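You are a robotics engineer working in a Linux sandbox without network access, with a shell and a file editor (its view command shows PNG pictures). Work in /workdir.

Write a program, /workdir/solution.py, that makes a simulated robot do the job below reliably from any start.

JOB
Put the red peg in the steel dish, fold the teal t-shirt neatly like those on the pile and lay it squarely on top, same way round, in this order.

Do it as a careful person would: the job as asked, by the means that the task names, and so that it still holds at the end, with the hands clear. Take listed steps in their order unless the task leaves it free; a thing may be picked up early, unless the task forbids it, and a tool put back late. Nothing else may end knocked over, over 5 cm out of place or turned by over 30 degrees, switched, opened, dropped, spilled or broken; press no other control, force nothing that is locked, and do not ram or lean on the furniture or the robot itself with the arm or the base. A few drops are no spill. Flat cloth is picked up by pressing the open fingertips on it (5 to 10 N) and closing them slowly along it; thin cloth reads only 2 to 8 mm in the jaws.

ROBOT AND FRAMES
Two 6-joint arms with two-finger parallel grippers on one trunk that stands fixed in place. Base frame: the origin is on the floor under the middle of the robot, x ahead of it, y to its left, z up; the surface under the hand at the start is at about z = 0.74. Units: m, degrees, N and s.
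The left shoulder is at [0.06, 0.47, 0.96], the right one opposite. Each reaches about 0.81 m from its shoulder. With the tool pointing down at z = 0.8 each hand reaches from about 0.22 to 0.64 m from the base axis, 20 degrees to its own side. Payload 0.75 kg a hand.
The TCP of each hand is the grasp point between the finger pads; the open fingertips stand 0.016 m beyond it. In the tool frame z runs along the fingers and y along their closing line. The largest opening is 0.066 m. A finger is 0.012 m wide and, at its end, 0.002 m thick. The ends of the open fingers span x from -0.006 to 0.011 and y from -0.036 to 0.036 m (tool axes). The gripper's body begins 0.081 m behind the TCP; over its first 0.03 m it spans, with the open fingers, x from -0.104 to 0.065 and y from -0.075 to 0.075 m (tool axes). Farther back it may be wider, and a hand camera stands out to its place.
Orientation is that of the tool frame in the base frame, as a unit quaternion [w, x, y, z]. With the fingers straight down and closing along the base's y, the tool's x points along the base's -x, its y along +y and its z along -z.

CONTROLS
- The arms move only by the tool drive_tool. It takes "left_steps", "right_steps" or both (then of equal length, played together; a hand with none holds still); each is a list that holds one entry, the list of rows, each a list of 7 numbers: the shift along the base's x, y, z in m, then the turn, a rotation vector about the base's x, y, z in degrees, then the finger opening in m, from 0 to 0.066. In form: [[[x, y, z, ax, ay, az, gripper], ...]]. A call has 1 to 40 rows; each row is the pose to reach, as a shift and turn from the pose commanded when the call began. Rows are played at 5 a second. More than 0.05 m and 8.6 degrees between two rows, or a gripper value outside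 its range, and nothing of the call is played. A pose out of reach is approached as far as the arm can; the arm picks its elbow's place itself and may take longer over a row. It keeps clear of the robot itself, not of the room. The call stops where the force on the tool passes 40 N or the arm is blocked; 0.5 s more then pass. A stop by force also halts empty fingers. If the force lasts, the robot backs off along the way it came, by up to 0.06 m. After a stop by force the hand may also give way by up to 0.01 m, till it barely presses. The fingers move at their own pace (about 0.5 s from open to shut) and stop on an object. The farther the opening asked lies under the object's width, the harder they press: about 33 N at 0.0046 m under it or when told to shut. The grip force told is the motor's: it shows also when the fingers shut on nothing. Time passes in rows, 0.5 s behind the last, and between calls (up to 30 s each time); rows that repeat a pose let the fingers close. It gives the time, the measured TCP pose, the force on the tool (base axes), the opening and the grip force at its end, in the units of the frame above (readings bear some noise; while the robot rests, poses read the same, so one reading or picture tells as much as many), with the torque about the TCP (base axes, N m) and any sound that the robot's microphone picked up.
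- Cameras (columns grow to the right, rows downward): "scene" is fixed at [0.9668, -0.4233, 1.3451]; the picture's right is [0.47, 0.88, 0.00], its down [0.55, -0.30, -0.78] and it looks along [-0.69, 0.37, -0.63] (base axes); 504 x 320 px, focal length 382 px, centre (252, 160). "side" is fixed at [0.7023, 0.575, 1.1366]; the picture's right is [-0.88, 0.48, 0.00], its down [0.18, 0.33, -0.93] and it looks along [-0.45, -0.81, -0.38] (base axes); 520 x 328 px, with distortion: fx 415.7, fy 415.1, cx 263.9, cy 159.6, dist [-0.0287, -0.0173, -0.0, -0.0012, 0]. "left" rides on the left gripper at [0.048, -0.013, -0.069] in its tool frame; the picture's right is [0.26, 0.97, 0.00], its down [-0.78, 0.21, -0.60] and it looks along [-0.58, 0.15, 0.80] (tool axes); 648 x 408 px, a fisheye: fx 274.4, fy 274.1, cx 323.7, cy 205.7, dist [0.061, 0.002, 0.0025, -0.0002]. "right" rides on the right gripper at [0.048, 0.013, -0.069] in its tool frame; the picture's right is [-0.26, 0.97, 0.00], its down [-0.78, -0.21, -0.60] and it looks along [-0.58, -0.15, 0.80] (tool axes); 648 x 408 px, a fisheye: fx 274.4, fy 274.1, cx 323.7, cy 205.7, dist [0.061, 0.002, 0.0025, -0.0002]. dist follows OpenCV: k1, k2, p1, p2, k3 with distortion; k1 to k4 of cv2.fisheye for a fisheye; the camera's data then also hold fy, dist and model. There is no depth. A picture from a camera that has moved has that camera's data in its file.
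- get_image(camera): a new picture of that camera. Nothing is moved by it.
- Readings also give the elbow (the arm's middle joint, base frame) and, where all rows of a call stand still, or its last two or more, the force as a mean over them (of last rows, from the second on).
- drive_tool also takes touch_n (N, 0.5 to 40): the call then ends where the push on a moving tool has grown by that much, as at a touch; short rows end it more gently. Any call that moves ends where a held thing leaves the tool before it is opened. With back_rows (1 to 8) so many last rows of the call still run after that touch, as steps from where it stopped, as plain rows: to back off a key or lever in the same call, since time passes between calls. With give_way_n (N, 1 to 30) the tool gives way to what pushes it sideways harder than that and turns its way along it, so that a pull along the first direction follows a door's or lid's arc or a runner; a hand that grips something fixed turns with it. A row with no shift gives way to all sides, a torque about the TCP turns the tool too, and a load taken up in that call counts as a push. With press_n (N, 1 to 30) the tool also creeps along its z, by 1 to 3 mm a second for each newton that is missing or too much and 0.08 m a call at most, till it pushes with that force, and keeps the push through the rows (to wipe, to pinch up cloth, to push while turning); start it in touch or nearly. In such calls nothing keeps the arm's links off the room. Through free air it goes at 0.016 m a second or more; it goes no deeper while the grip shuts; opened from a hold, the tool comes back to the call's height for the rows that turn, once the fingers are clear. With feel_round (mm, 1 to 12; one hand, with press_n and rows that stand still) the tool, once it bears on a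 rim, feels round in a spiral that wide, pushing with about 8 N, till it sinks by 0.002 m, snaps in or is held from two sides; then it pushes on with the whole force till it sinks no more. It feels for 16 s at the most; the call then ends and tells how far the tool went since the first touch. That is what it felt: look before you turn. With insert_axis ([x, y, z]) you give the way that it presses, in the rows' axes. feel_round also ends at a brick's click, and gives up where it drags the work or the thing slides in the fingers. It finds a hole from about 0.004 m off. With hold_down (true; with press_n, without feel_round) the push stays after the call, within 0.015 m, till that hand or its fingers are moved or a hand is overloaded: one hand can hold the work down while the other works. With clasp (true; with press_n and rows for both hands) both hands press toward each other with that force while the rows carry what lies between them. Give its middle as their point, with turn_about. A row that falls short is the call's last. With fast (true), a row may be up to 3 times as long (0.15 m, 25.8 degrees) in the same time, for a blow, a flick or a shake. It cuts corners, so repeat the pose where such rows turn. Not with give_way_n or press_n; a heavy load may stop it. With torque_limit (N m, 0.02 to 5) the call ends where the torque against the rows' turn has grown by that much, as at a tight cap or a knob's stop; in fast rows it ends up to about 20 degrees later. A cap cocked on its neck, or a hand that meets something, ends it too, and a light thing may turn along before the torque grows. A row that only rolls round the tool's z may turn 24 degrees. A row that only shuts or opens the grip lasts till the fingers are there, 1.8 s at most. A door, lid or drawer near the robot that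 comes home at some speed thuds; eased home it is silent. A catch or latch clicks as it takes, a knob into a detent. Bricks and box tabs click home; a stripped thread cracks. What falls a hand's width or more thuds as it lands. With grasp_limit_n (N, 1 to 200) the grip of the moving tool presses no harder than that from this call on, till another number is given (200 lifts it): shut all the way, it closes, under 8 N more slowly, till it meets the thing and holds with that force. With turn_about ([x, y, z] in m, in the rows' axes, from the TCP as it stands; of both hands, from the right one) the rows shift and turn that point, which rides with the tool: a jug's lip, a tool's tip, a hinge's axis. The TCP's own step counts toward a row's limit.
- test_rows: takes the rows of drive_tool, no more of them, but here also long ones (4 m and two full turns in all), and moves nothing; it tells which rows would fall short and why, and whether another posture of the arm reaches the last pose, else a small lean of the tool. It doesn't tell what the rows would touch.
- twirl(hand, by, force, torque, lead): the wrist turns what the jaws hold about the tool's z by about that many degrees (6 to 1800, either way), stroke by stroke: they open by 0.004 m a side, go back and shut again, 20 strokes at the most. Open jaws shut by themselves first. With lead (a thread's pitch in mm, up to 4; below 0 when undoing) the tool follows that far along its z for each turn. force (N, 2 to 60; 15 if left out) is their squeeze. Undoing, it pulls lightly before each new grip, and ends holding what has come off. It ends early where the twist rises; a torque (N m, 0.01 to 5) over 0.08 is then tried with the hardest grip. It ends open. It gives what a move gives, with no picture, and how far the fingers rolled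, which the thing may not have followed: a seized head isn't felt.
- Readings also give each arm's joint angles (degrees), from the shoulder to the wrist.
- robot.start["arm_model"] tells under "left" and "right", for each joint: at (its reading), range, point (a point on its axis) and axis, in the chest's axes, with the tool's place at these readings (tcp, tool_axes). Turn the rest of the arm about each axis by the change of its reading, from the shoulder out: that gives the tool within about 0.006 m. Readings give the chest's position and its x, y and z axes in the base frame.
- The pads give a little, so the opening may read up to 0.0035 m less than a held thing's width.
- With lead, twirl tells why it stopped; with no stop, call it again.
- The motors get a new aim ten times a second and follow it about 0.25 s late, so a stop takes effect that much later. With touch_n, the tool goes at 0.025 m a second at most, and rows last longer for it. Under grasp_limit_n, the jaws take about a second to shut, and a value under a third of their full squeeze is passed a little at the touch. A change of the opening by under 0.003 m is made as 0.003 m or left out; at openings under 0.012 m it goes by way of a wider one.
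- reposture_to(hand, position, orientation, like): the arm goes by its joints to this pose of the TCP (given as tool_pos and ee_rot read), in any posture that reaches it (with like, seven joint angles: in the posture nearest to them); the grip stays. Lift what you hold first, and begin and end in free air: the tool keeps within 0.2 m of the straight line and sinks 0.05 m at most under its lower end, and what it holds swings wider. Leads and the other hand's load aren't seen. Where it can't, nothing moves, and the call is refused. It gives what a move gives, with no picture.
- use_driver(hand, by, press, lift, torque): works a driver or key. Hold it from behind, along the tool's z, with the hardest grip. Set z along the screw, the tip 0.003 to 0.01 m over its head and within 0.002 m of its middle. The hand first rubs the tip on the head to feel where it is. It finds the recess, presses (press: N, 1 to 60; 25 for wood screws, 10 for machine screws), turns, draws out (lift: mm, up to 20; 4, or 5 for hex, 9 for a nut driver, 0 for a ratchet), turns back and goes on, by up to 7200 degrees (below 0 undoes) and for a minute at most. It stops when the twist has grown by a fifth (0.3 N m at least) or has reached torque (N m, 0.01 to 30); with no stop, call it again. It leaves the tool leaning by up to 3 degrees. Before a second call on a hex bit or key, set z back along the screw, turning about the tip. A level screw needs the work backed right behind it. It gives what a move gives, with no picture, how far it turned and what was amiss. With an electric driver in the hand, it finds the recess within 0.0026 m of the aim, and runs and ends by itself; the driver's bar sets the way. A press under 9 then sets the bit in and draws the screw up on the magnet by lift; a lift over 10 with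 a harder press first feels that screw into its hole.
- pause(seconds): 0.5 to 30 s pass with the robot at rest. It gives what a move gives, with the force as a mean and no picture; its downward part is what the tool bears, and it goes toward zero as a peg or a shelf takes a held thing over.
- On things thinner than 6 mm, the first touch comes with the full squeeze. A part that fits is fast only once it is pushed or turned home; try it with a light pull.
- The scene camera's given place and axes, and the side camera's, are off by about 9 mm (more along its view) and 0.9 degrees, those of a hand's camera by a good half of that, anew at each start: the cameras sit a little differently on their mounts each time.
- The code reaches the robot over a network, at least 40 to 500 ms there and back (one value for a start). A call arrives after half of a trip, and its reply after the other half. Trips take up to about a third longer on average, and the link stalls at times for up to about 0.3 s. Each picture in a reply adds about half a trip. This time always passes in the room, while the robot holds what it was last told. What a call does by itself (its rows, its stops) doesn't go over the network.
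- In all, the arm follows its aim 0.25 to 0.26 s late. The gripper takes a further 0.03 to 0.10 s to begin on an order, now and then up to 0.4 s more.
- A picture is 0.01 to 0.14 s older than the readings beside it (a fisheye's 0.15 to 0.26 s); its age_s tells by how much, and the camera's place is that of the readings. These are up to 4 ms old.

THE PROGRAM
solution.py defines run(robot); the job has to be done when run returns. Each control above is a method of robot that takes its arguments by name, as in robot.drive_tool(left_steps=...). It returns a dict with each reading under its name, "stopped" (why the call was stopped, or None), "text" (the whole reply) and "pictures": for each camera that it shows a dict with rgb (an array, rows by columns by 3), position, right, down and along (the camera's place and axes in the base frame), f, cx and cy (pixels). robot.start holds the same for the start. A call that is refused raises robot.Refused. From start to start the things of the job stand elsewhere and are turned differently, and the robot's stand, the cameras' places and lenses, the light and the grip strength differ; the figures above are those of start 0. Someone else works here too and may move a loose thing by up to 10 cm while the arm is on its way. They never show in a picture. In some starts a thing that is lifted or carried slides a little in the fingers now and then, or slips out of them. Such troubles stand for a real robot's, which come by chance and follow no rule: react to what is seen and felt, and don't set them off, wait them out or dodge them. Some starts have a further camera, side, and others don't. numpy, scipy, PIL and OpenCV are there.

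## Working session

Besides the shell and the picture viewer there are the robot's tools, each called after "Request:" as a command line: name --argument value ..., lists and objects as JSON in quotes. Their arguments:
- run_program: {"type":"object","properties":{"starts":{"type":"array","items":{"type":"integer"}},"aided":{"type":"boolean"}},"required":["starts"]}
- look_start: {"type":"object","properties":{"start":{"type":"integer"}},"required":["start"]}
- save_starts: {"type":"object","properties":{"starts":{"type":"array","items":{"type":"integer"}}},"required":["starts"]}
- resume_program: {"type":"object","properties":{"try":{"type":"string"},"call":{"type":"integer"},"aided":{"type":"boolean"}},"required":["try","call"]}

Start 0 reads:
clock: 0.0
left_tool_pos: [0.3469, 0.0693, 0.9928]
left_ee_rot: [-0.003, 0.001, 1.0, 0.005]
left_wrist_force: [0.1, 0.7, -0.2]
left_wrist_torque: [0.02, 0.01, -0.01]
left_width: 0.066
left_gripper_force: 0.0
left_joint angles: [54.4, 28.4, 0.0, 62.1, 0.0, 90.2, 54.3]
left_elbow: [0.1739, 0.3111, 1.1951]
right_tool_pos: [0.4564, -0.3622, 1.0403]
right_ee_rot: [-0.005, 0.0, 1.0, -0.003]
right_wrist_force: [-0.9, 0.4, 0.1]
right_wrist_torque: [-0.02, -0.01, -0.01]
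right_width: 0.066
right_gripper_force: 0.1
right_joint angles: [15.3, 10.5, 0.0, 80.3, -0.1, 89.9, 15.2]
right_elbow: [0.1691, -0.4398, 1.2439]
chest position: [-0.0002, 0.0001, 0.9601]
chest axes: [[1.0, -0.0004, 0.0], [0.0004, 1.0, 0.0], [0.0, 0.0, 1.0]]
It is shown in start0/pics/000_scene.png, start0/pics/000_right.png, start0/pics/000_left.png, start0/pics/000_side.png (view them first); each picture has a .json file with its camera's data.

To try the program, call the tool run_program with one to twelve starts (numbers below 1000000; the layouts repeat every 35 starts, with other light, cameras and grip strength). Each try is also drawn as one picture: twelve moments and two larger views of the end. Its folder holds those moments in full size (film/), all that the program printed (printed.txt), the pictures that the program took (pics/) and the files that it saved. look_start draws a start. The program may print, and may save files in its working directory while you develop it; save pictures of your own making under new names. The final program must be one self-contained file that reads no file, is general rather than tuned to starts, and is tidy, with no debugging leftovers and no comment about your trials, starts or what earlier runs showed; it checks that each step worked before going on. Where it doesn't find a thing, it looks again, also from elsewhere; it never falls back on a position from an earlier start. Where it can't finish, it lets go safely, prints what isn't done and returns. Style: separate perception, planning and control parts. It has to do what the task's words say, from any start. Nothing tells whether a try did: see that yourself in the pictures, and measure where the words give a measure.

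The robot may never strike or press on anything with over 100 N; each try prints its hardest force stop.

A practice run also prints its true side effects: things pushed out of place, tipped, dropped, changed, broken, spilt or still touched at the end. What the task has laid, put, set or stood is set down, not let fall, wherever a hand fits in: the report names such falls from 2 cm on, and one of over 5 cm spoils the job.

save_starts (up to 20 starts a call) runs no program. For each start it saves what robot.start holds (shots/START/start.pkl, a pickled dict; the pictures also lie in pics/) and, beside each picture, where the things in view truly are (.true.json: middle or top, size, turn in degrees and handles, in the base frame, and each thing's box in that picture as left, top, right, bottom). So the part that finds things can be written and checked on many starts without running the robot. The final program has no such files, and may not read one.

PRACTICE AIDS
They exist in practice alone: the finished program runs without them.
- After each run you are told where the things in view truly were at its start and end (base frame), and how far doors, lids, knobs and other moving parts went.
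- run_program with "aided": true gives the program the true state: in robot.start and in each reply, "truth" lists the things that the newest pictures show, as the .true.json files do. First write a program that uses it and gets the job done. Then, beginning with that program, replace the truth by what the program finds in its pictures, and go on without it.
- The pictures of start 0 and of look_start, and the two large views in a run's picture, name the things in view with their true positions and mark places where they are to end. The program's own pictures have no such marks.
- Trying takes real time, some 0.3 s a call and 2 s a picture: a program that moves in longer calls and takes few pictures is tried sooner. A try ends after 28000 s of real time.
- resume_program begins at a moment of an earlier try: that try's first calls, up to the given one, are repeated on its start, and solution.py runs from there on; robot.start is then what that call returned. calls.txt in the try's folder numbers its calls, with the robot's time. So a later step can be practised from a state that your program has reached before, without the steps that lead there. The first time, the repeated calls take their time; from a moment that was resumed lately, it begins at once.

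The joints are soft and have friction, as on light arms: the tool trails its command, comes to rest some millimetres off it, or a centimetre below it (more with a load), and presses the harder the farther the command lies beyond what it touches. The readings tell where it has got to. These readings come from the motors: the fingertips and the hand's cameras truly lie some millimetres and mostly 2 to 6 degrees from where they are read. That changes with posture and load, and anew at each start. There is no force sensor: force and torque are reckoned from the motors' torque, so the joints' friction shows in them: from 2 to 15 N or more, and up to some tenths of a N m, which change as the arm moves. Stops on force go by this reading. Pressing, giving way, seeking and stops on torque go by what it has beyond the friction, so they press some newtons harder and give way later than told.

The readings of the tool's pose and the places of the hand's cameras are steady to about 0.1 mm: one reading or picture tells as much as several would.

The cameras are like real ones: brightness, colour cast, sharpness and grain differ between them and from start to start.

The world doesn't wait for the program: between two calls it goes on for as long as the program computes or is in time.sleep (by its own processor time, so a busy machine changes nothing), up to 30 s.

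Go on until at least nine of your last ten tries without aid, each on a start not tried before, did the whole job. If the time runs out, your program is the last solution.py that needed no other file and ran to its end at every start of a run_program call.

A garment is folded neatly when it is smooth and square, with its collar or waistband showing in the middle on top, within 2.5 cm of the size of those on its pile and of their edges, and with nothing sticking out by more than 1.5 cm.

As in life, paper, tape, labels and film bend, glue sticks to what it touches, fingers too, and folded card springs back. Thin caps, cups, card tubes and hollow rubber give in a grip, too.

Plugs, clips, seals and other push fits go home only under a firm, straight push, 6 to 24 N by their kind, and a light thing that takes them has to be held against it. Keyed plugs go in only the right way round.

```bash
cd /workdir; ls -laR . | head -60; cat start0/pics/*.json; nproc; free -g; python3 -V; pip list 2>/dev/null
```

```text
.:
total 16
drwxr-xr-x  4 agent agent 4096 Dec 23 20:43 .
drwxr-xr-x 22 root  root  4096 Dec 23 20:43 ..
drwxr-xr-x  2 agent agent 4096 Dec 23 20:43 pics
drwxr-xr-x  3 agent agent 4096 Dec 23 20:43 start0

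./pics:
total 8
drwxr-xr-x 2 agent agent 4096 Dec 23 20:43 .
drwxr-xr-x 4 agent agent 4096 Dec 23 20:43 ..

./start0:
total 12
drwxr-xr-x 3 agent agent 4096 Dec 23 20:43 .
drwxr-xr-x 4 agent agent 4096 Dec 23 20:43 ..
drwxr-xr-x 2 agent agent 4096 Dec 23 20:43 pics

./start0/pics:
total 1260
drwxr-xr-x 2 agent agent   4096 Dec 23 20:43 .
drwxr-xr-x 3 agent agent   4096 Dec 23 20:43 ..
-rw-r--r-- 1 agent agent    270 Jan  1  1970 000_left.json
-rw-r--r-- 1 agent agent 369658 Jan  1  1970 000_left.png
-rw-r--r-- 1 agent agent    274 Jan  1  1970 000_right.json
-rw-r--r-- 1 agent agent 349328 Jan  1  1970 000_right.png
-rw-r--r-- 1 agent agent    197 Jan  1  1970 000_scene.json
-rw-r--r-- 1 agent agent 276658 Jan  1  1970 000_scene.png
-rw-r--r-- 1 agent agent    273 Jan  1  1970 000_side.json
-rw-r--r-- 1 agent agent 259455 Jan  1  1970 000_side.png
{"position": [0.299, 0.0563, 1.0623], "right": [-0.2556, 0.9668, 0.0117], "down": [0.7795, 0.199, 0.5939], "along": [0.5718, 0.1608, -0.8044], "f": 274.4, "cx": 323.7, "cy": 205.7, "fy": 274.1, "dist": [0.061, 0.002, 0.0025, -0.0002], "model": "fisheye", "age_s": 0.192}{"position": [0.4101, -0.3488, 1.1099], "right": [0.2549, 0.9669, -0.0067], "down": [0.7819, -0.202, 0.5897], "along": [0.5688, -0.1556, -0.8076], "f": 274.4, "cx": 323.7, "cy": 205.7, "fy": 274.1, "dist": [0.061, 0.002, 0.0025, -0.0002], "model": "fisheye", "age_s": 0.184}{"position": [0.9668, -0.4233, 1.3451], "right": [0.4736, 0.8807, 0.0], "down": [0.5521, -0.2969, -0.7792], "along": [-0.6863, 0.369, -0.6268], "f": 382.0, "cx": 252.0, "cy": 160.0, "age_s": 0.031}{"position": [0.7023, 0.575, 1.1366], "right": [-0.8754, 0.4835, 0.0], "down": [0.182, 0.3295, -0.9265], "along": [-0.4479, -0.811, -0.3764], "f": 415.7, "cx": 263.9, "cy": 159.6, "fy": 415.1, "dist":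 [-0.0287, -0.0173, -0.0, -0.0012, 0], "model": "radial", "age_s": 0.037}2
               total        used        free      shared  buff/cache   available
Mem:               3           0           3           0           0           3
Swap:              0           0           0
Python 3.13.15
```

View /workdir/start0/pics/000_scene.png

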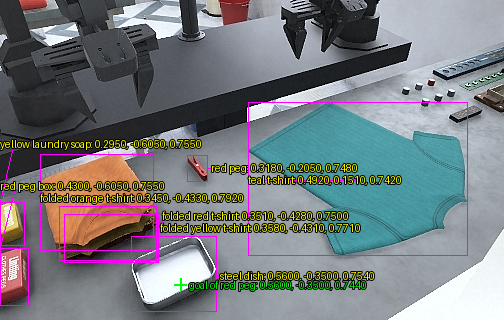

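View /workdir/start0/pics/000_right.png

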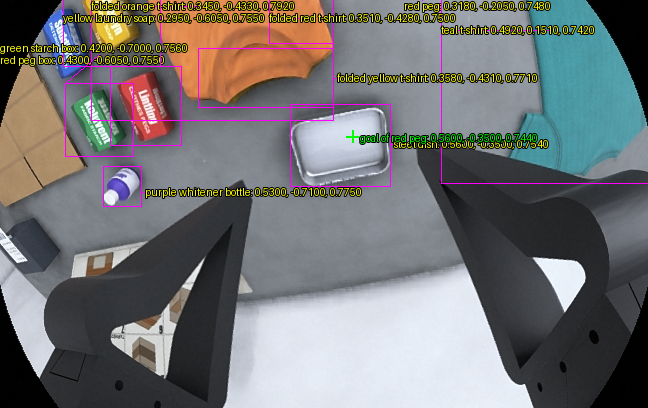

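View /workdir/start0/pics/000_left.png

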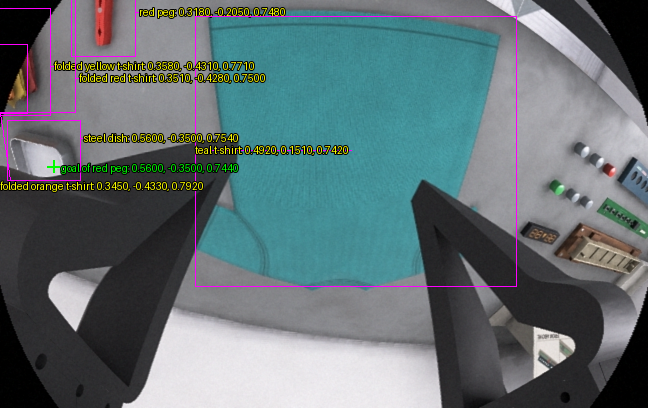

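View /workdir/start0/pics/000_side.png

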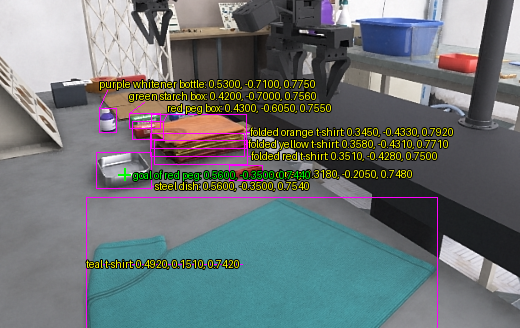

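Request:
save_starts --starts '[0,1,2,3,4,5,6,7,8,9,10,11,12,13,14,15,16,17,18,19]'

```text
shots/0: start.pkl, pics/000_scene.true.json, pics/000_right.true.json, pics/000_left.true.json, pics/000_side.true.json
shots/1: start.pkl, pics/000_scene.true.json, pics/000_right.true.json, pics/000_left.true.json, pics/000_side.true.json
shots/2: start.pkl, pics/000_scene.true.json, pics/000_right.true.json, pics/000_left.true.json, pics/000_side.true.json
shots/3: start.pkl, pics/000_scene.true.json, pics/000_right.true.json, pics/000_left.true.json, pics/000_side.true.json
shots/4: start.pkl, pics/000_scene.true.json, pics/000_right.true.json, pics/000_left.true.json, pics/000_side.true.json
shots/5: start.pkl, pics/000_scene.true.json, pics/000_right.true.json, pics/000_left.true.json, pics/000_side.true.json
shots/6: start.pkl, pics/000_scene.true.json, pics/000_right.true.json, pics/000_left.true.json, pics/000_side.true.json
shots/7: start.pkl, pics/000_scene.true.json, pics/000_right.true.json, pics/000_left.true.json, pics/000_side.true.json
shots/8: start.pkl, pics/000_scene.true.json, pics/000_right.true.json, pics/000_left.true.json, pics/000_side.true.json
shots/9: start.pkl, pics/000_scene.true.json, pics/000_right.true.json, pics/000_left.true.json, pics/000_side.true.json
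shots/10: start.pkl, pics/000_scene.true.json, pics/000_right.true.json, pics/000_left.true.json, pics/000_side.true.json
shots/11: start.pkl, pics/000_scene.true.json, pics/000_right.true.json, pics/000_left.true.json, pics/000_side.true.json
shots/12: start.pkl, pics/000_scene.true.json, pics/000_right.true.json, pics/000_left.true.json, pics/000_side.true.json
shots/13: start.pkl, pics/000_scene.true.json, pics/000_right.true.json, pics/000_left.true.json, pics/000_side.true.json
shots/14: start.pkl, pics/000_scene.true.json, pics/000_right.true.json, pics/000_left.true.json, pics/000_side.true.json
shots/15: start.pkl, pics/000_scene.true.json, pics/000_right.true.json, pics/000_left.true.json, pics/000_side.true.json
shots/16: start.pkl, pics/000_scene.true.json, pics/000_right.true.json, pics/000_left.true.json, pics/000_side.true.json
shots/17: start.pkl, pics/000_scene.true.json, pics/000_right.true.json, pics/000_left.true.json, pics/000_side.true.json
shots/18: start.pkl, pics/000_scene.true.json, pics/000_right.true.json, pics/000_left.true.json, pics/000_side.true.json
shots/19: start.pkl, pics/000_scene.true.json, pics/000_right.true.json, pics/000_left.true.json, pics/000_side.true.json
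```

```bash
cd /workdir; ls shots/0 shots/0/pics; cat shots/0/pics/000_scene.true.json; echo; python3 -c "
import pickle
s=pickle.load(open('shots/0/start.pkl','rb'))
for k,v in s.items():
    if k=='pictures':
        for c,p in v.items(): print(c,{a:(b if a!='rgb' else b.shape) for a,b in p.items()})
    else: print(k,':',v)
"; python3 -c "
import numpy, scipy, cv2, PIL; print(numpy.__version__, scipy.__version__, cv2.__version__, PIL.__version__)
try:
    import matplotlib; print(matplotlib.__version__)
except Exception as e: print(e)
"
```

```text
shots/0:
pics
start.pkl

shots/0/pics:
000_left.json
000_left.png
000_left.true.json
000_right.json
000_right.png
000_right.true.json
000_scene.json
000_scene.png
000_scene.true.json
000_side.json
000_side.png
000_side.true.json
{"time_s": 0.0, "things": [{"name": "red peg", "centre": [0.318, -0.205, 0.748], "size": [0.08, 0.017, 0.016], "yaw": -177.0, "tilt": 0, "foot_top_z": [0.74, 0.756], "box": [187, 155, 207, 181]}, {"name": "tee dish", "top": [0.56, -0.35, 0.744], "size": [0.124, 0.094], "yaw": -90.0}, {"name": "teal t-shirt", "centre": [0.492, 0.151, 0.742], "corners": [[0.312, -0.07, 0.742], [0.668, -0.062, 0.743], [0.537, 0.425, 0.743], [0.225, 0.252, 0.742]], "top_z": 0.748, "own_corners": [[0.312, -0.07, 0.742], [0.225, 0.252, 0.742], [0.537, 0.425, 0.743], [0.668, -0.062, 0.743]], "lies_open": 1.0, "neck": [0.688, 0.204, 0.742], "box": [248, 102, 467, 255]}, {"name": "folded orange t-shirt", "centre": [0.345, -0.433, 0.792], "size": [0.189, 0.229, 0.021], "yaw": -87.0, "tilt": 0, "foot_top_z": [0.782, 0.802], "box": [40, 154, 153, 250]}, {"name": "folded yellow t-shirt", "centre": [0.358, -0.431, 0.771], "size": [0.189, 0.229, 0.021], "yaw": -86.0, "tilt": 0, "foot_top_z": [0.758, 0.783], "box": [59, 206, 156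, 260]}, {"name": "steel dish", "centre": [0.56, -0.35, 0.754], "size": [0.13, 0.1, 0.028], "yaw": -90.0, "tilt": 0, "foot_top_z": [0.74, 0.768], "box": [131, 236, 216, 311]}, {"name": "folded red t-shirt", "centre": [0.351, -0.428, 0.75], "size": [0.189, 0.229, 0.021], "yaw": -89.0, "tilt": 0, "foot_top_z": [0.738, 0.762], "box": [64, 214, 158, 262]}, {"name": "red peg box", "centre": [0.43, -0.605, 0.755], "size": [0.09, 0.052, 0.03], "yaw": -3.0, "tilt": 0, "foot_top_z": [0.74, 0.77], "box": [0, 248, 28, 305]}, {"name": "yellow laundry soap", "centre": [0.295, -0.605, 0.755], "size": [0.082, 0.052, 0.03], "yaw": 3.0, "tilt": 0, "foot_top_z": [0.74, 0.77], "box": [0, 202, 24, 245]}, {"name": "green starch box", "centre": [0.42, -0.7, 0.756], "size": [0.085, 0.054, 0.032], "yaw": 1.0, "tilt": 0, "foot_top_z": [0.74, 0.772]}, {"name": "purple whitener bottle", "centre": [0.53, -0.71, 0.775], "size": [0.042, 0.042, 0.07], "yaw": -90.0, "tilt": 0, "foot_top_z": [0.74, 0.81]}]}
stopped : None
text : clock: 0.0
left_tool_pos: [0.3469, 0.0693, 0.9928]
left_ee_rot: [-0.003, 0.001, 1.0, 0.005]
left_wrist_force: [0.1, 0.7, -0.2]
left_wrist_torque: [0.02, 0.01, -0.01]
left_width: 0.066
left_gripper_force: 0.0
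left_joint angles: [54.4, 28.4, 0.0, 62.1, 0.0, 90.2, 54.3]
left_elbow: [0.1739, 0.3111, 1.1951]
right_tool_pos: [0.4564, -0.3622, 1.0403]
right_ee_rot: [-0.005, 0.0, 1.0, -0.003]
right_wrist_force: [-0.9, 0.4, 0.1]
right_wrist_torque: [-0.02, -0.01, -0.01]
right_width: 0.066
right_gripper_force: 0.1
right_joint angles: [15.3, 10.5, 0.0, 80.3, -0.1, 89.9, 15.2]
right_elbow: [0.1691, -0.4398, 1.2439]
chest position: [-0.0002, 0.0001, 0.9601]
chest axes: [[1.0, -0.0004, 0.0], [0.0004, 1.0, 0.0], [0.0, 0.0, 1.0]]
clock : 0.0
left_tool_pos : [0.3469, 0.0693, 0.9928]
left_ee_rot : [-0.003, 0.001, 1.0, 0.005]
left_wrist_force : [0.1, 0.7, -0.2]
left_wrist_torque : [0.02, 0.01, -0.01]
left_width : 0.066
left_gripper_force : 0.0
left_joint angles : [54.4, 28.4, 0.0, 62.1, 0.0, 90.2, 54.3]
left_elbow : [0.1739, 0.3111, 1.1951]
right_tool_pos : [0.4564, -0.3622, 1.0403]
right_ee_rot : [-0.005, 0.0, 1.0, -0.003]
right_wrist_force : [-0.9, 0.4, 0.1]
right_wrist_torque : [-0.02, -0.01, -0.01]
right_width : 0.066
right_gripper_force : 0.1
right_joint angles : [15.3, 10.5, 0.0, 80.3, -0.1, 89.9, 15.2]
right_elbow : [0.1691, -0.4398, 1.2439]
chest position : [-0.0002, 0.0001, 0.9601]
chest axes : [[1.0, -0.0004, 0.0], [0.0004, 1.0, 0.0], [0.0, 0.0, 1.0]]
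scene {'position': array([ 0.9668, -0.4233,  1.3451]), 'right': array([0.4736, 0.8807, 0.    ]), 'down': array([ 0.5521, -0.2969, -0.7792]), 'along': array([-0.6863,  0.369 , -0.6268]), 'f': 382.0, 'cx': 252.0, 'cy': 160.0, 'age_s': 0.031, 'rgb': (320, 504, 3)}
right {'position': array([ 0.4101, -0.3488,  1.1099]), 'right': array([ 0.2549,  0.9669, -0.0067]), 'down': array([ 0.7819, -0.202 ,  0.5897]), 'along': array([ 0.5688, -0.1556, -0.8076]), 'f': 274.4, 'cx': 323.7, 'cy': 205.7, 'fy': 274.1, 'dist': array([ 0.061 ,  0.002 ,  0.0025, -0.0002]), 'model': 'fisheye', 'age_s': 0.184, 'rgb': (408, 648, 3)}
left {'position': array([0.299 , 0.0563, 1.0623]), 'right': array([-0.2556,  0.9668,  0.0117]), 'down': array([0.7795, 0.199 , 0.5939]), 'along': array([ 0.5718,  0.1608, -0.8044]), 'f': 274.4, 'cx': 323.7, 'cy': 205.7, 'fy': 274.1, 'dist': array([ 0.061 ,  0.002 ,  0.0025, -0.0002]), 'model': 'fisheye', 'age_s': 0.192, 'rgb': (408, 648, 3)}
side {'position': array([0.7023, 0.575 , 1.1366]), 'right': array([-0.8754,  0.4835,  0.    ]), 'down': array([ 0.182 ,  0.3295, -0.9265]), 'along': array([-0.4479, -0.811 , -0.3764]), 'f': 415.7, 'cx': 263.9, 'cy': 159.6, 'fy': 415.1, 'dist': array([-0.0287, -0.0173, -0.    , -0.0012,  0.    ]), 'model': 'radial', 'age_s': 0.037, 'rgb': (328, 520, 3)}
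arm_model : {'left': {'at': [54.4, 28.44, 0.0, 62.1, 0.0, 90.16, 54.32], 'range': [[-175.0, 175.0], [-104.0, 70.0], [0.0, 0.0], [2.0, 178.0], [-175.0, 175.0], [-105.0, 126.0], [-175.0, 175.0]], 'point': [[0.06, 0.47, -0.048], [0.06, 0.47, 0.0], [0.06, 0.47, 0.0], [0.1737, 0.3112, 0.2354], [0.2901, 0.1486, 0.2335], [0.3483, 0.0673, 0.2326], [0.3476, 0.0684, 0.1279]], 'axis': [[0.0, 0.0, -1.0], [0.8131, 0.5821, 0.0], [0.0, 0.0, 0.0], [0.8131, 0.5821, 0.0], [-0.5821, 0.8131, 0.0094], [0.8131, 0.5821, 0.0001], [0.0071, -0.01, 0.9999]], 'slides': [False, False, False, False, False, False, False], 'tcp': [0.347, 0.0693, 0.0329], 'tool_axes': [[-1.0, 0.0005, 0.0063], [0.0006, 1.0, 0.01], [-0.0063, 0.01, -0.9999]]}, 'right': {'at': [15.29, 10.51, 0.0, 80.26, -0.1, 89.91, 15.18], 'range': [[-175.0, 175.0], [-104.0, 70.0], [0.0, 0.0], [2.0, 178.0], [-175.0, 175.0], [-105.0, 126.0], [-175.0, 175.0]], 'point': [[0.06, -0.47, -0.0481], [0.06, -0.47, 0.0], [0.06, -0.47, 0.0], [0.1693, -0.4401, 0.2841], [0.3622, -0.3874, 0.2814], [0.4586, -0.361, 0.2801], [0.4575, -0.3615, 0.1753]], 'axis': [[0.0, 0.0, 1.0], [-0.2637, 0.9646, 0.0], [0.0, 0.0, 0.0], [-0.2637, 0.9646, 0.0], [0.9645, 0.2637, -0.0134], [-0.2637, 0.9646, -0.0018], [-0.011, -0.0049, -0.9999]], 'slides': [False, False, False, False, False, False, False], 'tcp': [0.4565, -0.362, 0.0804], 'tool_axes': [[-0.9999, -0.0011, 0.0102], [-0.0011, 1.0, -0.0048], [-0.0102, -0.0049, -0.9999]]}}
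2.3.5 1.16.1 4.12.0 12.3.0
No module named 'matplotlib'
```

Request:
save_starts --starts '[20,21,22,23,24,25,26,27,28,29,30,31,32,33,34]'

```text
shots/20: start.pkl, pics/000_scene.true.json, pics/000_right.true.json, pics/000_left.true.json, pics/000_side.true.json
shots/21: start.pkl, pics/000_scene.true.json, pics/000_right.true.json, pics/000_left.true.json, pics/000_side.true.json
shots/22: start.pkl, pics/000_scene.true.json, pics/000_right.true.json, pics/000_left.true.json, pics/000_side.true.json
shots/23: start.pkl, pics/000_scene.true.json, pics/000_right.true.json, pics/000_left.true.json, pics/000_side.true.json
shots/24: start.pkl, pics/000_scene.true.json, pics/000_right.true.json, pics/000_left.true.json, pics/000_side.true.json
shots/25: start.pkl, pics/000_scene.true.json, pics/000_right.true.json, pics/000_left.true.json, pics/000_side.true.json
shots/26: start.pkl, pics/000_scene.true.json, pics/000_right.true.json, pics/000_left.true.json, pics/000_side.true.json
shots/27: start.pkl, pics/000_scene.true.json, pics/000_right.true.json, pics/000_left.true.json, pics/000_side.true.json
shots/28: start.pkl, pics/000_scene.true.json, pics/000_right.true.json, pics/000_left.true.json, pics/000_side.true.json
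shots/29: start.pkl, pics/000_scene.true.json, pics/000_right.true.json, pics/000_left.true.json, pics/000_side.true.json
shots/30: start.pkl, pics/000_scene.true.json, pics/000_right.true.json, pics/000_left.true.json, pics/000_side.true.json
shots/31: start.pkl, pics/000_scene.true.json, pics/000_right.true.json, pics/000_left.true.json, pics/000_side.true.json
shots/32: start.pkl, pics/000_scene.true.json, pics/000_right.true.json, pics/000_left.true.json, pics/000_side.true.json
shots/33: start.pkl, pics/000_scene.true.json, pics/000_right.true.json, pics/000_left.true.json, pics/000_side.true.json
shots/34: start.pkl, pics/000_scene.true.json, pics/000_right.true.json, pics/000_left.true.json, pics/000_side.true.json
```

```bash
cd /workdir; mkdir -p tools viz; cat > tools/montage.py <<'E'
import sys, cv2, numpy as np
def montage(files, cols, scale=1.0, labels=None):
    ims=[]
    for i,f in enumerate(files):
        im=cv2.imread(f) if isinstance(f,str) else f
        if im is None: im=np.zeros((100,100,3),np.uint8)
        im=cv2.resize(im,None,fx=scale,fy=scale,interpolation=cv2.INTER_AREA if scale<1 else cv2.INTER_CUBIC)
        lab=labels[i] if labels else (f if isinstance(f,str) else str(i))
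        cv2.putText(im,str(lab)[-40:],(3,12),cv2.FONT_HERSHEY_SIMPLEX,0.4,(0,255,255),1)
        ims.append(im)
    h=max(i.shape[0] for i in ims); w=max(i.shape[1] for i in ims)
    rows=(len(ims)+cols-1)//cols
    out=np.zeros((rows*h,cols*w,3),np.uint8)
    for k,im in enumerate(ims):
        r,c=divmod(k,cols); out[r*h:r*h+im.shape[0],c*w:c*w+im.shape[1]]=im
    return out
if __name__=='__main__':
    out,cols,scale=sys.argv[1],int(sys.argv[2]),float(sys.argv[3])
    cv2.imwrite(out,montage(sys.argv[4:],cols,scale))
E
python3 tools/montage.py viz/m1.png 3 1 $(for i in 0 1 2 3 4 5 6 7 8 9 10 11; do echo shots/$i/pics/000_scene.png; done)
```

```text
(no output)
```

View /workdir/viz/m1.png

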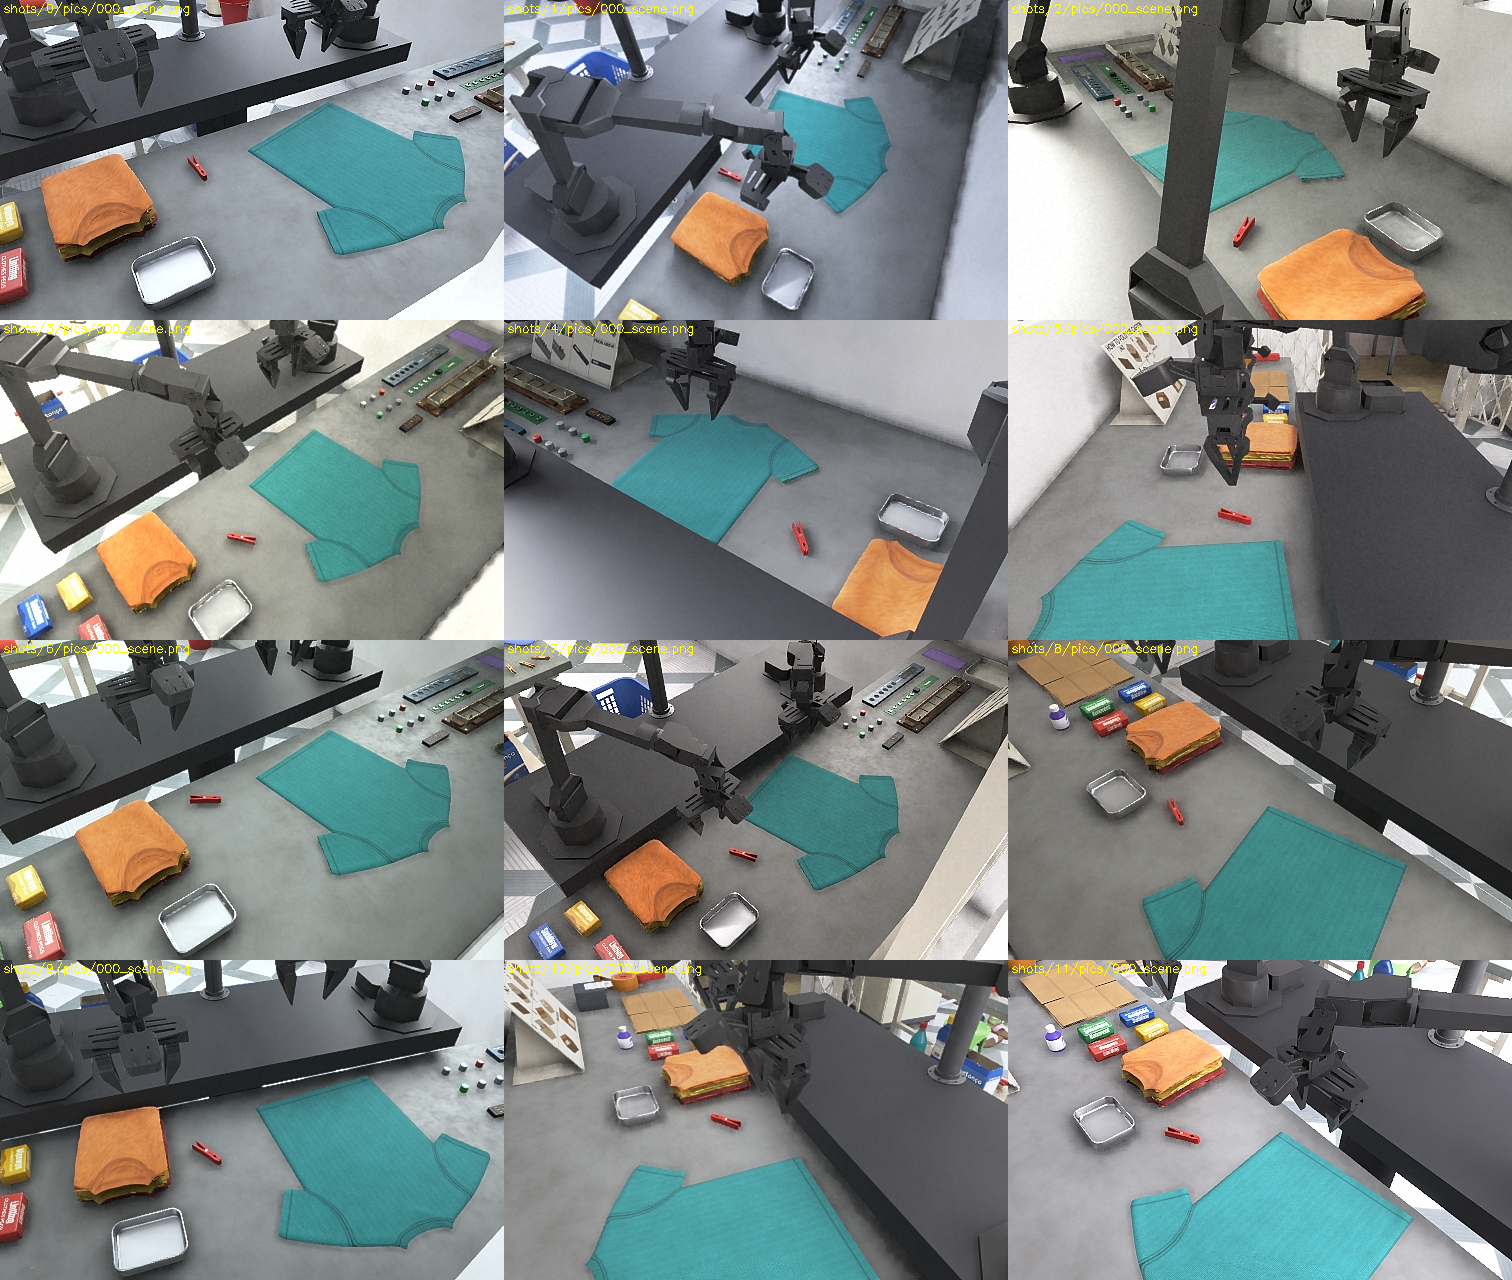

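```bash
cd /workdir; cat > tools/tab.py <<'E'
import json,glob,pickle,numpy as np
for s in range(35):
    T={}
    for f in glob.glob(f'shots/{s}/pics/*.true.json'):
        for t in json.load(open(f))['things']: T[t['name']]=t
    st=pickle.load(open(f'shots/{s}/start.pkl','rb'))
    sh=T['teal t-shirt']; oc=np.array(sh['own_corners'])
    d=np.array(sh['neck'])[:2]-(oc[0,:2]+oc[1,:2])/2
    g=lambda n:(T[n]['centre'],T[n]['yaw']) if n in T else None
    print(s,'shirt',sh['centre'],'ang %.1f len %.3f hem %.3f span %.3f'%(np.degrees(np.arctan2(d[1],d[0])),np.linalg.norm(d),np.linalg.norm(oc[0]-oc[1]),np.linalg.norm(oc[2]-oc[3])),'peg',g('red peg'),'dish',g('steel dish'),'top',g('folded orange t-shirt'),T['folded orange t-shirt']['size'],'side' in st['pictures'])
    if s==0: print(list(T))
for s in range(0,35,3):
    st=pickle.load(open(f'shots/{s}/start.pkl','rb'))
    print(s,st['chest position'],st['chest axes'][0],st['left_tool_pos'],st['right_tool_pos'],st['arm_model']['left']['point'][1],st['pictures']['scene']['position'],st['pictures']['scene']['rgb'].shape,st['pictures']['left']['rgb'].shape,st['pictures']['left']['f'],st['pictures']['left'].get('model'))
E
python3 tools/tab.py
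```

```text
0 shirt [0.492, 0.151, 0.742] ang 15.1 len 0.434 hem 0.334 span 0.504 peg ([0.318, -0.205, 0.748], -177.0) dish ([0.56, -0.35, 0.754], -90.0) top ([0.345, -0.433, 0.792], -87.0) [0.189, 0.229, 0.021] True
['red peg', 'tee dish', 'teal t-shirt', 'folded orange t-shirt', 'folded yellow t-shirt', 'steel dish', 'folded red t-shirt', 'red peg box', 'yellow laundry soap', 'green starch box', 'purple whitener bottle']
1 shirt [0.465, 0.13, 0.742] ang 7.4 len 0.434 hem 0.333 span 0.505 peg ([0.264, -0.159, 0.748], -177.0) dish ([0.56, -0.35, 0.754], -90.0) top ([0.358, -0.343, 0.792], -92.0) [0.189, 0.229, 0.021] True
2 shirt [0.471, 0.111, 0.742] ang 8.0 len 0.434 hem 0.332 span 0.505 peg ([0.306, -0.18, 0.748], 37.0) dish ([0.56, -0.35, 0.754], -90.0) top ([0.347, -0.411, 0.792], -90.0) [0.189, 0.229, 0.021] True
3 shirt [0.517, 0.13, 0.742] ang 7.7 len 0.434 hem 0.333 span 0.505 peg ([0.437, -0.194, 0.748], 38.0) dish ([0.56, -0.35, 0.754], -90.0) top ([0.342, -0.424, 0.792], -88.0) [0.189, 0.229, 0.021] True
4 shirt [0.431, 0.15, 0.742] ang 6.3 len 0.435 hem 0.333 span 0.505 peg ([0.341, -0.177, 0.748], 46.0) dish ([0.51, -0.35, 0.754], -90.0) top ([0.294, -0.401, 0.792], -92.0) [0.189, 0.229, 0.021] True
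5 shirt [0.462, 0.195, 0.742] ang 4.5 len 0.434 hem 0.333 span 0.505 peg ([0.348, -0.059, 0.748], -24.0) dish ([0.51, -0.3, 0.754], -90.0) top ([0.299, -0.359, 0.792], -96.0) [0.189, 0.229, 0.021] True
6 shirt [0.493, 0.182, 0.742] ang 8.2 len 0.434 hem 0.333 span 0.505 peg ([0.283, -0.172, 0.748], -126.0) dish ([0.56, -0.35, 0.754], -90.0) top ([0.343, -0.39, 0.792], -87.0) [0.189, 0.229, 0.021] True
7 shirt [0.453, 0.11, 0.742] ang 10.1 len 0.435 hem 0.333 span 0.504 peg ([0.386, -0.184, 0.748], 26.0) dish ([0.51, -0.35, 0.754], -90.0) top ([0.302, -0.422, 0.792], -91.0) [0.189, 0.229, 0.021] True
8 shirt [0.498, 0.147, 0.742] ang 15.9 len 0.434 hem 0.333 span 0.505 peg ([0.49, -0.211, 0.748], -106.0) dish ([0.56, -0.35, 0.754], -90.0) top ([0.344, -0.417, 0.792], -94.0) [0.189, 0.229, 0.021] True
9 shirt [0.438, 0.18, 0.742] ang 5.0 len 0.434 hem 0.333 span 0.505 peg ([0.332, -0.154, 0.748], -148.0) dish ([0.51, -0.3, 0.754], -90.0) top ([0.297, -0.328, 0.792], -95.0) [0.189, 0.229, 0.021] True
10 shirt [0.455, 0.173, 0.742] ang -3.6 len 0.434 hem 0.333 span 0.505 peg ([0.321, -0.154, 0.748], 130.0) dish ([0.51, -0.3, 0.754], -90.0) top ([0.307, -0.352, 0.792], -90.0) [0.189, 0.229, 0.021] True
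11 shirt [0.471, 0.111, 0.742] ang 8.0 len 0.434 hem 0.332 span 0.505 peg ([0.444, -0.211, 0.748], -60.0) dish ([0.56, -0.35, 0.754], -90.0) top ([0.344, -0.411, 0.792], -87.0) [0.189, 0.229, 0.021] True
12 shirt [0.482, 0.127, 0.742] ang 0.6 len 0.435 hem 0.333 span 0.505 peg ([0.313, -0.161, 0.748], -4.0) dish ([0.56, -0.35, 0.754], -90.0) top ([0.34, -0.397, 0.792], -90.0) [0.189, 0.229, 0.021] True
13 shirt [0.476, 0.146, 0.742] ang 5.2 len 0.434 hem 0.332 span 0.505 peg ([0.382, -0.114, 0.748], -43.0) dish ([0.56, -0.35, 0.754], -90.0) top ([0.349, -0.403, 0.792], -86.0) [0.189, 0.229, 0.021] True
14 shirt [0.451, 0.131, 0.742] ang -1.4 len 0.435 hem 0.333 span 0.505 peg ([0.378, -0.248, 0.748], 121.0) dish ([0.51, -0.35, 0.754], -90.0) top ([0.303, -0.426, 0.792], -89.0) [0.189, 0.229, 0.021] True
15 shirt [0.484, 0.172, 0.742] ang 4.8 len 0.434 hem 0.333 span 0.505 peg ([0.314, -0.147, 0.748], -111.0) dish ([0.56, -0.3, 0.754], -90.0) top ([0.344, -0.354, 0.792], -88.0) [0.189, 0.229, 0.021] True
16 shirt [0.474, 0.128, 0.742] ang 5.9 len 0.434 hem 0.333 span 0.505 peg ([0.396, -0.099, 0.748], -174.0) dish ([0.56, -0.35, 0.754], -90.0) top ([0.356, -0.434, 0.792], -91.0) [0.189, 0.229, 0.021] True
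17 shirt [0.45, 0.072, 0.743] ang 7.6 len 0.431 hem 0.334 span 0.503 peg ([0.3, -0.123, 0.748], -127.0) dish ([0.51, -0.35, 0.754], -90.0) top ([0.304, -0.406, 0.792], -88.0) [0.189, 0.229, 0.021] True
18 shirt [0.472, 0.165, 0.742] ang 2.8 len 0.435 hem 0.333 span 0.505 peg ([0.406, -0.185, 0.748], -155.0) dish ([0.51, -0.35, 0.754], -90.0) top ([0.297, -0.377, 0.792], -88.0) [0.189, 0.229, 0.021] True
19 shirt [0.483, 0.133, 0.742] ang 13.6 len 0.434 hem 0.333 span 0.504 peg ([0.309, -0.159, 0.748], -157.0) dish ([0.56, -0.35, 0.754], -90.0) top ([0.341, -0.415, 0.792], -91.0) [0.189, 0.229, 0.021] True
20 shirt [0.508, 0.145, 0.742] ang 4.2 len 0.434 hem 0.333 span 0.504 peg ([0.462, -0.204, 0.748], 0.0) dish ([0.56, -0.35, 0.754], -90.0) top ([0.351, -0.348, 0.792], -97.0) [0.189, 0.229, 0.021] True
21 shirt [0.499, 0.114, 0.742] ang 8.3 len 0.435 hem 0.333 span 0.504 peg ([0.345, -0.13, 0.748], -94.0) dish ([0.56, -0.35, 0.754], -90.0) top ([0.354, -0.404, 0.792], -93.0) [0.189, 0.229, 0.021] True
22 shirt [0.497, 0.178, 0.742] ang 5.7 len 0.434 hem 0.333 span 0.505 peg ([0.383, -0.163, 0.748], -52.0) dish ([0.56, -0.3, 0.754], -90.0) top ([0.348, -0.359, 0.792], -86.0) [0.189, 0.229, 0.021] True
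23 shirt [0.454, 0.188, 0.742] ang 14.2 len 0.435 hem 0.333 span 0.504 peg ([0.225, -0.143, 0.748], -67.0) dish ([0.51, -0.3, 0.754], -90.0) top ([0.307, -0.367, 0.792], -91.0) [0.189, 0.229, 0.021] True
24 shirt [0.501, 0.132, 0.742] ang 6.1 len 0.434 hem 0.333 span 0.505 peg ([0.315, -0.142, 0.748], 170.0) dish ([0.56, -0.35, 0.754], -90.0) top ([0.344, -0.418, 0.792], -89.0) [0.189, 0.229, 0.021] True
25 shirt [0.471, 0.161, 0.742] ang 8.0 len 0.434 hem 0.332 span 0.505 peg ([0.349, -0.073, 0.748], 162.0) dish ([0.56, -0.3, 0.754], -90.0) top ([0.353, -0.376, 0.792], -96.0) [0.189, 0.229, 0.021] True
26 shirt [0.49, 0.128, 0.742] ang 8.3 len 0.435 hem 0.333 span 0.504 peg ([0.338, -0.153, 0.748], -95.0) dish ([0.56, -0.35, 0.754], -90.0) top ([0.354, -0.408, 0.792], -88.0) [0.189, 0.229, 0.021] True
27 shirt [0.491, 0.108, 0.742] ang 5.0 len 0.434 hem 0.333 span 0.505 peg ([0.257, -0.21, 0.748], -60.0) dish ([0.56, -0.35, 0.754], -90.0) top ([0.341, -0.435, 0.792], -88.0) [0.189, 0.229, 0.021] True
28 shirt [0.498, 0.15, 0.742] ang 5.3 len 0.434 hem 0.333 span 0.504 peg ([0.324, -0.194, 0.748], -35.0) dish ([0.56, -0.35, 0.754], -90.0) top ([0.341, -0.406, 0.792], -91.0) [0.189, 0.229, 0.021] True
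29 shirt [0.486, 0.114, 0.742] ang 11.3 len 0.434 hem 0.334 span 0.505 peg ([0.345, -0.155, 0.748], 178.0) dish ([0.56, -0.35, 0.754], -90.0) top ([0.352, -0.445, 0.792], -90.0) [0.189, 0.229, 0.021] True
30 shirt [0.453, 0.127, 0.742] ang 7.6 len 0.434 hem 0.333 span 0.504 peg ([0.389, -0.111, 0.748], -7.0) dish ([0.56, -0.3, 0.754], -90.0) top ([0.349, -0.401, 0.792], -85.0) [0.189, 0.229, 0.021] True
31 shirt [0.504, 0.151, 0.742] ang 10.2 len 0.434 hem 0.333 span 0.503 peg ([0.446, -0.184, 0.748], -12.0) dish ([0.56, -0.35, 0.754], -90.0) top ([0.343, -0.404, 0.792], -90.0) [0.189, 0.229, 0.021] True
32 shirt [0.451, 0.127, 0.742] ang 8.2 len 0.434 hem 0.333 span 0.505 peg ([0.408, -0.106, 0.748], -176.0) dish ([0.56, -0.35, 0.754], -90.0) top ([0.353, -0.396, 0.792], -88.0) [0.189, 0.229, 0.021] True
33 shirt [0.498, 0.144, 0.742] ang 6.3 len 0.435 hem 0.333 span 0.505 peg ([0.488, -0.14, 0.748], -123.0) dish ([0.56, -0.35, 0.754], -90.0) top ([0.349, -0.423, 0.792], -87.0) [0.189, 0.229, 0.021] True
34 shirt [0.463, 0.118, 0.742] ang 2.6 len 0.435 hem 0.333 span 0.506 peg ([0.463, -0.172, 0.748], -5.0) dish ([0.51, -0.35, 0.754], -90.0) top ([0.294, -0.402, 0.792], -93.0) [0.189, 0.229, 0.021] True
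0 [-0.0002, 0.0001, 0.9601] [1.0, -0.0004, 0.0] [0.3469, 0.0693, 0.9928] [0.4564, -0.3622, 1.0403] [0.06, 0.47, 0.0] [ 0.9668 -0.4233  1.3451] (320, 504, 3) (408, 648, 3) 274.4 fisheye
3 [-0.0001, -0.0, 0.9601] [1.0, -0.0004, 0.0] [0.2788, 0.0801, 1.054] [0.3649, -0.2042, 1.0101] [0.06, 0.47, 0.0] [ 0.7718 -0.4146  1.5635] (320, 504, 3) (408, 648, 3) 274.4 fisheye
6 [0.0001, -0.0001, 0.96] [1.0, 0.0, 0.0] [0.2854, 0.0528, 1.0471] [0.3573, -0.2838, 1.0514] [0.06, 0.47, 0.0] [ 0.8922 -0.4498  1.4198] (320, 504, 3) (408, 648, 3) 274.4 fisheye
9 [0.0001, -0.0, 0.96] [1.0, -0.0004, 0.0] [0.2789, 0.0816, 1.0642] [0.3803, -0.2432, 1.0173] [0.06, 0.47, 0.0] [ 0.9084 -0.2257  1.4321] (320, 504, 3) (408, 648, 3) 274.4 fisheye
12 [0.0001, -0.0001, 0.9598] [1.0, -0.0004, 0.0] [0.3401, 0.1005, 1.0434] [0.3566, -0.2185, 1.0254] [0.06, 0.47, 0.0] [ 0.3584 -0.8328  1.3209] (320, 504, 3) (408, 648, 3) 274.4 fisheye
15 [-0.0, -0.0001, 0.9602] [1.0, -0.0004, 0.0] [0.3358, 0.1119, 1.0131] [0.3807, -0.1725, 0.9812] [0.06, 0.47, 0.0] [0.677  0.4772 1.3876] (320, 504, 3) (408, 648, 3) 274.4 fisheye
18 [-0.0001, 0.0001, 0.96] [1.0, -0.0004, 0.0] [0.2782, 0.0835, 1.0711] [0.3957, -0.296, 0.9878] [0.06, 0.47, 0.0] [ 0.5817 -0.6765  1.4538] (320, 504, 3) (408, 648, 3) 274.4 fisheye
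21 [-0.0, -0.0001, 0.9601] [1.0, -0.0004, 0.0] [0.3369, 0.1095, 1.0278] [0.3932, -0.2082, 0.9705] [0.06, 0.47, 0.0] [ 0.8339 -0.6436  1.3091] (320, 504, 3) (408, 648, 3) 274.4 fisheye
24 [0.0, 0.0002, 0.9599] [1.0, -0.0004, 0.0] [0.3465, 0.0721, 0.986] [0.3563, -0.2189, 1.053] [0.06, 0.47, 0.0] [ 0.4368 -1.083   1.5745] (320, 504, 3) (408, 648, 3) 274.4 fisheye
27 [0.0001, 0.0, 0.9601] [1.0, -0.0004, 0.0] [0.2805, 0.0725, 1.0671] [0.3599, -0.2614, 1.0294] [0.06, 0.47, 0.0] [0.6687 0.2856 1.5505] (320, 504, 3) (408, 648, 3) 274.4 fisheye
30 [-0.0, 0.0, 0.96] [1.0, -0.0004, 0.0] [0.3807, 0.1737, 0.9888] [0.3232, -0.1439, 1.0292] [0.06, 0.47, 0.0] [ 0.5438 -0.6044  1.4905] (320, 504, 3) (408, 648, 3) 274.4 fisheye
33 [0.0, 0.0001, 0.9599] [1.0, -0.0004, 0.0] [0.3433, 0.0883, 1.0069] [0.3164, -0.1601, 1.0653] [0.06, 0.47, 0.0] [0.7155 0.3703 1.467 ] (320, 504, 3) (408, 648, 3) 274.4 fisheye
```

```bash
cd /workdir; python3 - <<'E'
import cv2
im=cv2.imread('shots/0/pics/000_right.png')
a=cv2.resize(im[0:140,140:360],None,fx=4,fy=4,interpolation=cv2.INTER_CUBIC)
im=cv2.imread('shots/9/pics/000_scene.png')
b=cv2.resize(im[130:270,30:250],None,fx=4,fy=4,interpolation=cv2.INTER_CUBIC)
im=cv2.imread('shots/5/pics/000_scene.png')
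c=cv2.resize(im[0:140,80:300],None,fx=4,fy=4,interpolation=cv2.INTER_CUBIC)
im=cv2.imread('shots/10/pics/000_scene.png')
d=cv2.resize(im[0:140,0:220],None,fx=4,fy=4,interpolation=cv2.INTER_CUBIC)
import numpy as np
cv2.imwrite('viz/m1.png',np.vstack([np.hstack([a,b]),np.hstack([c,d])]))
E
```

```text
(no output)
```

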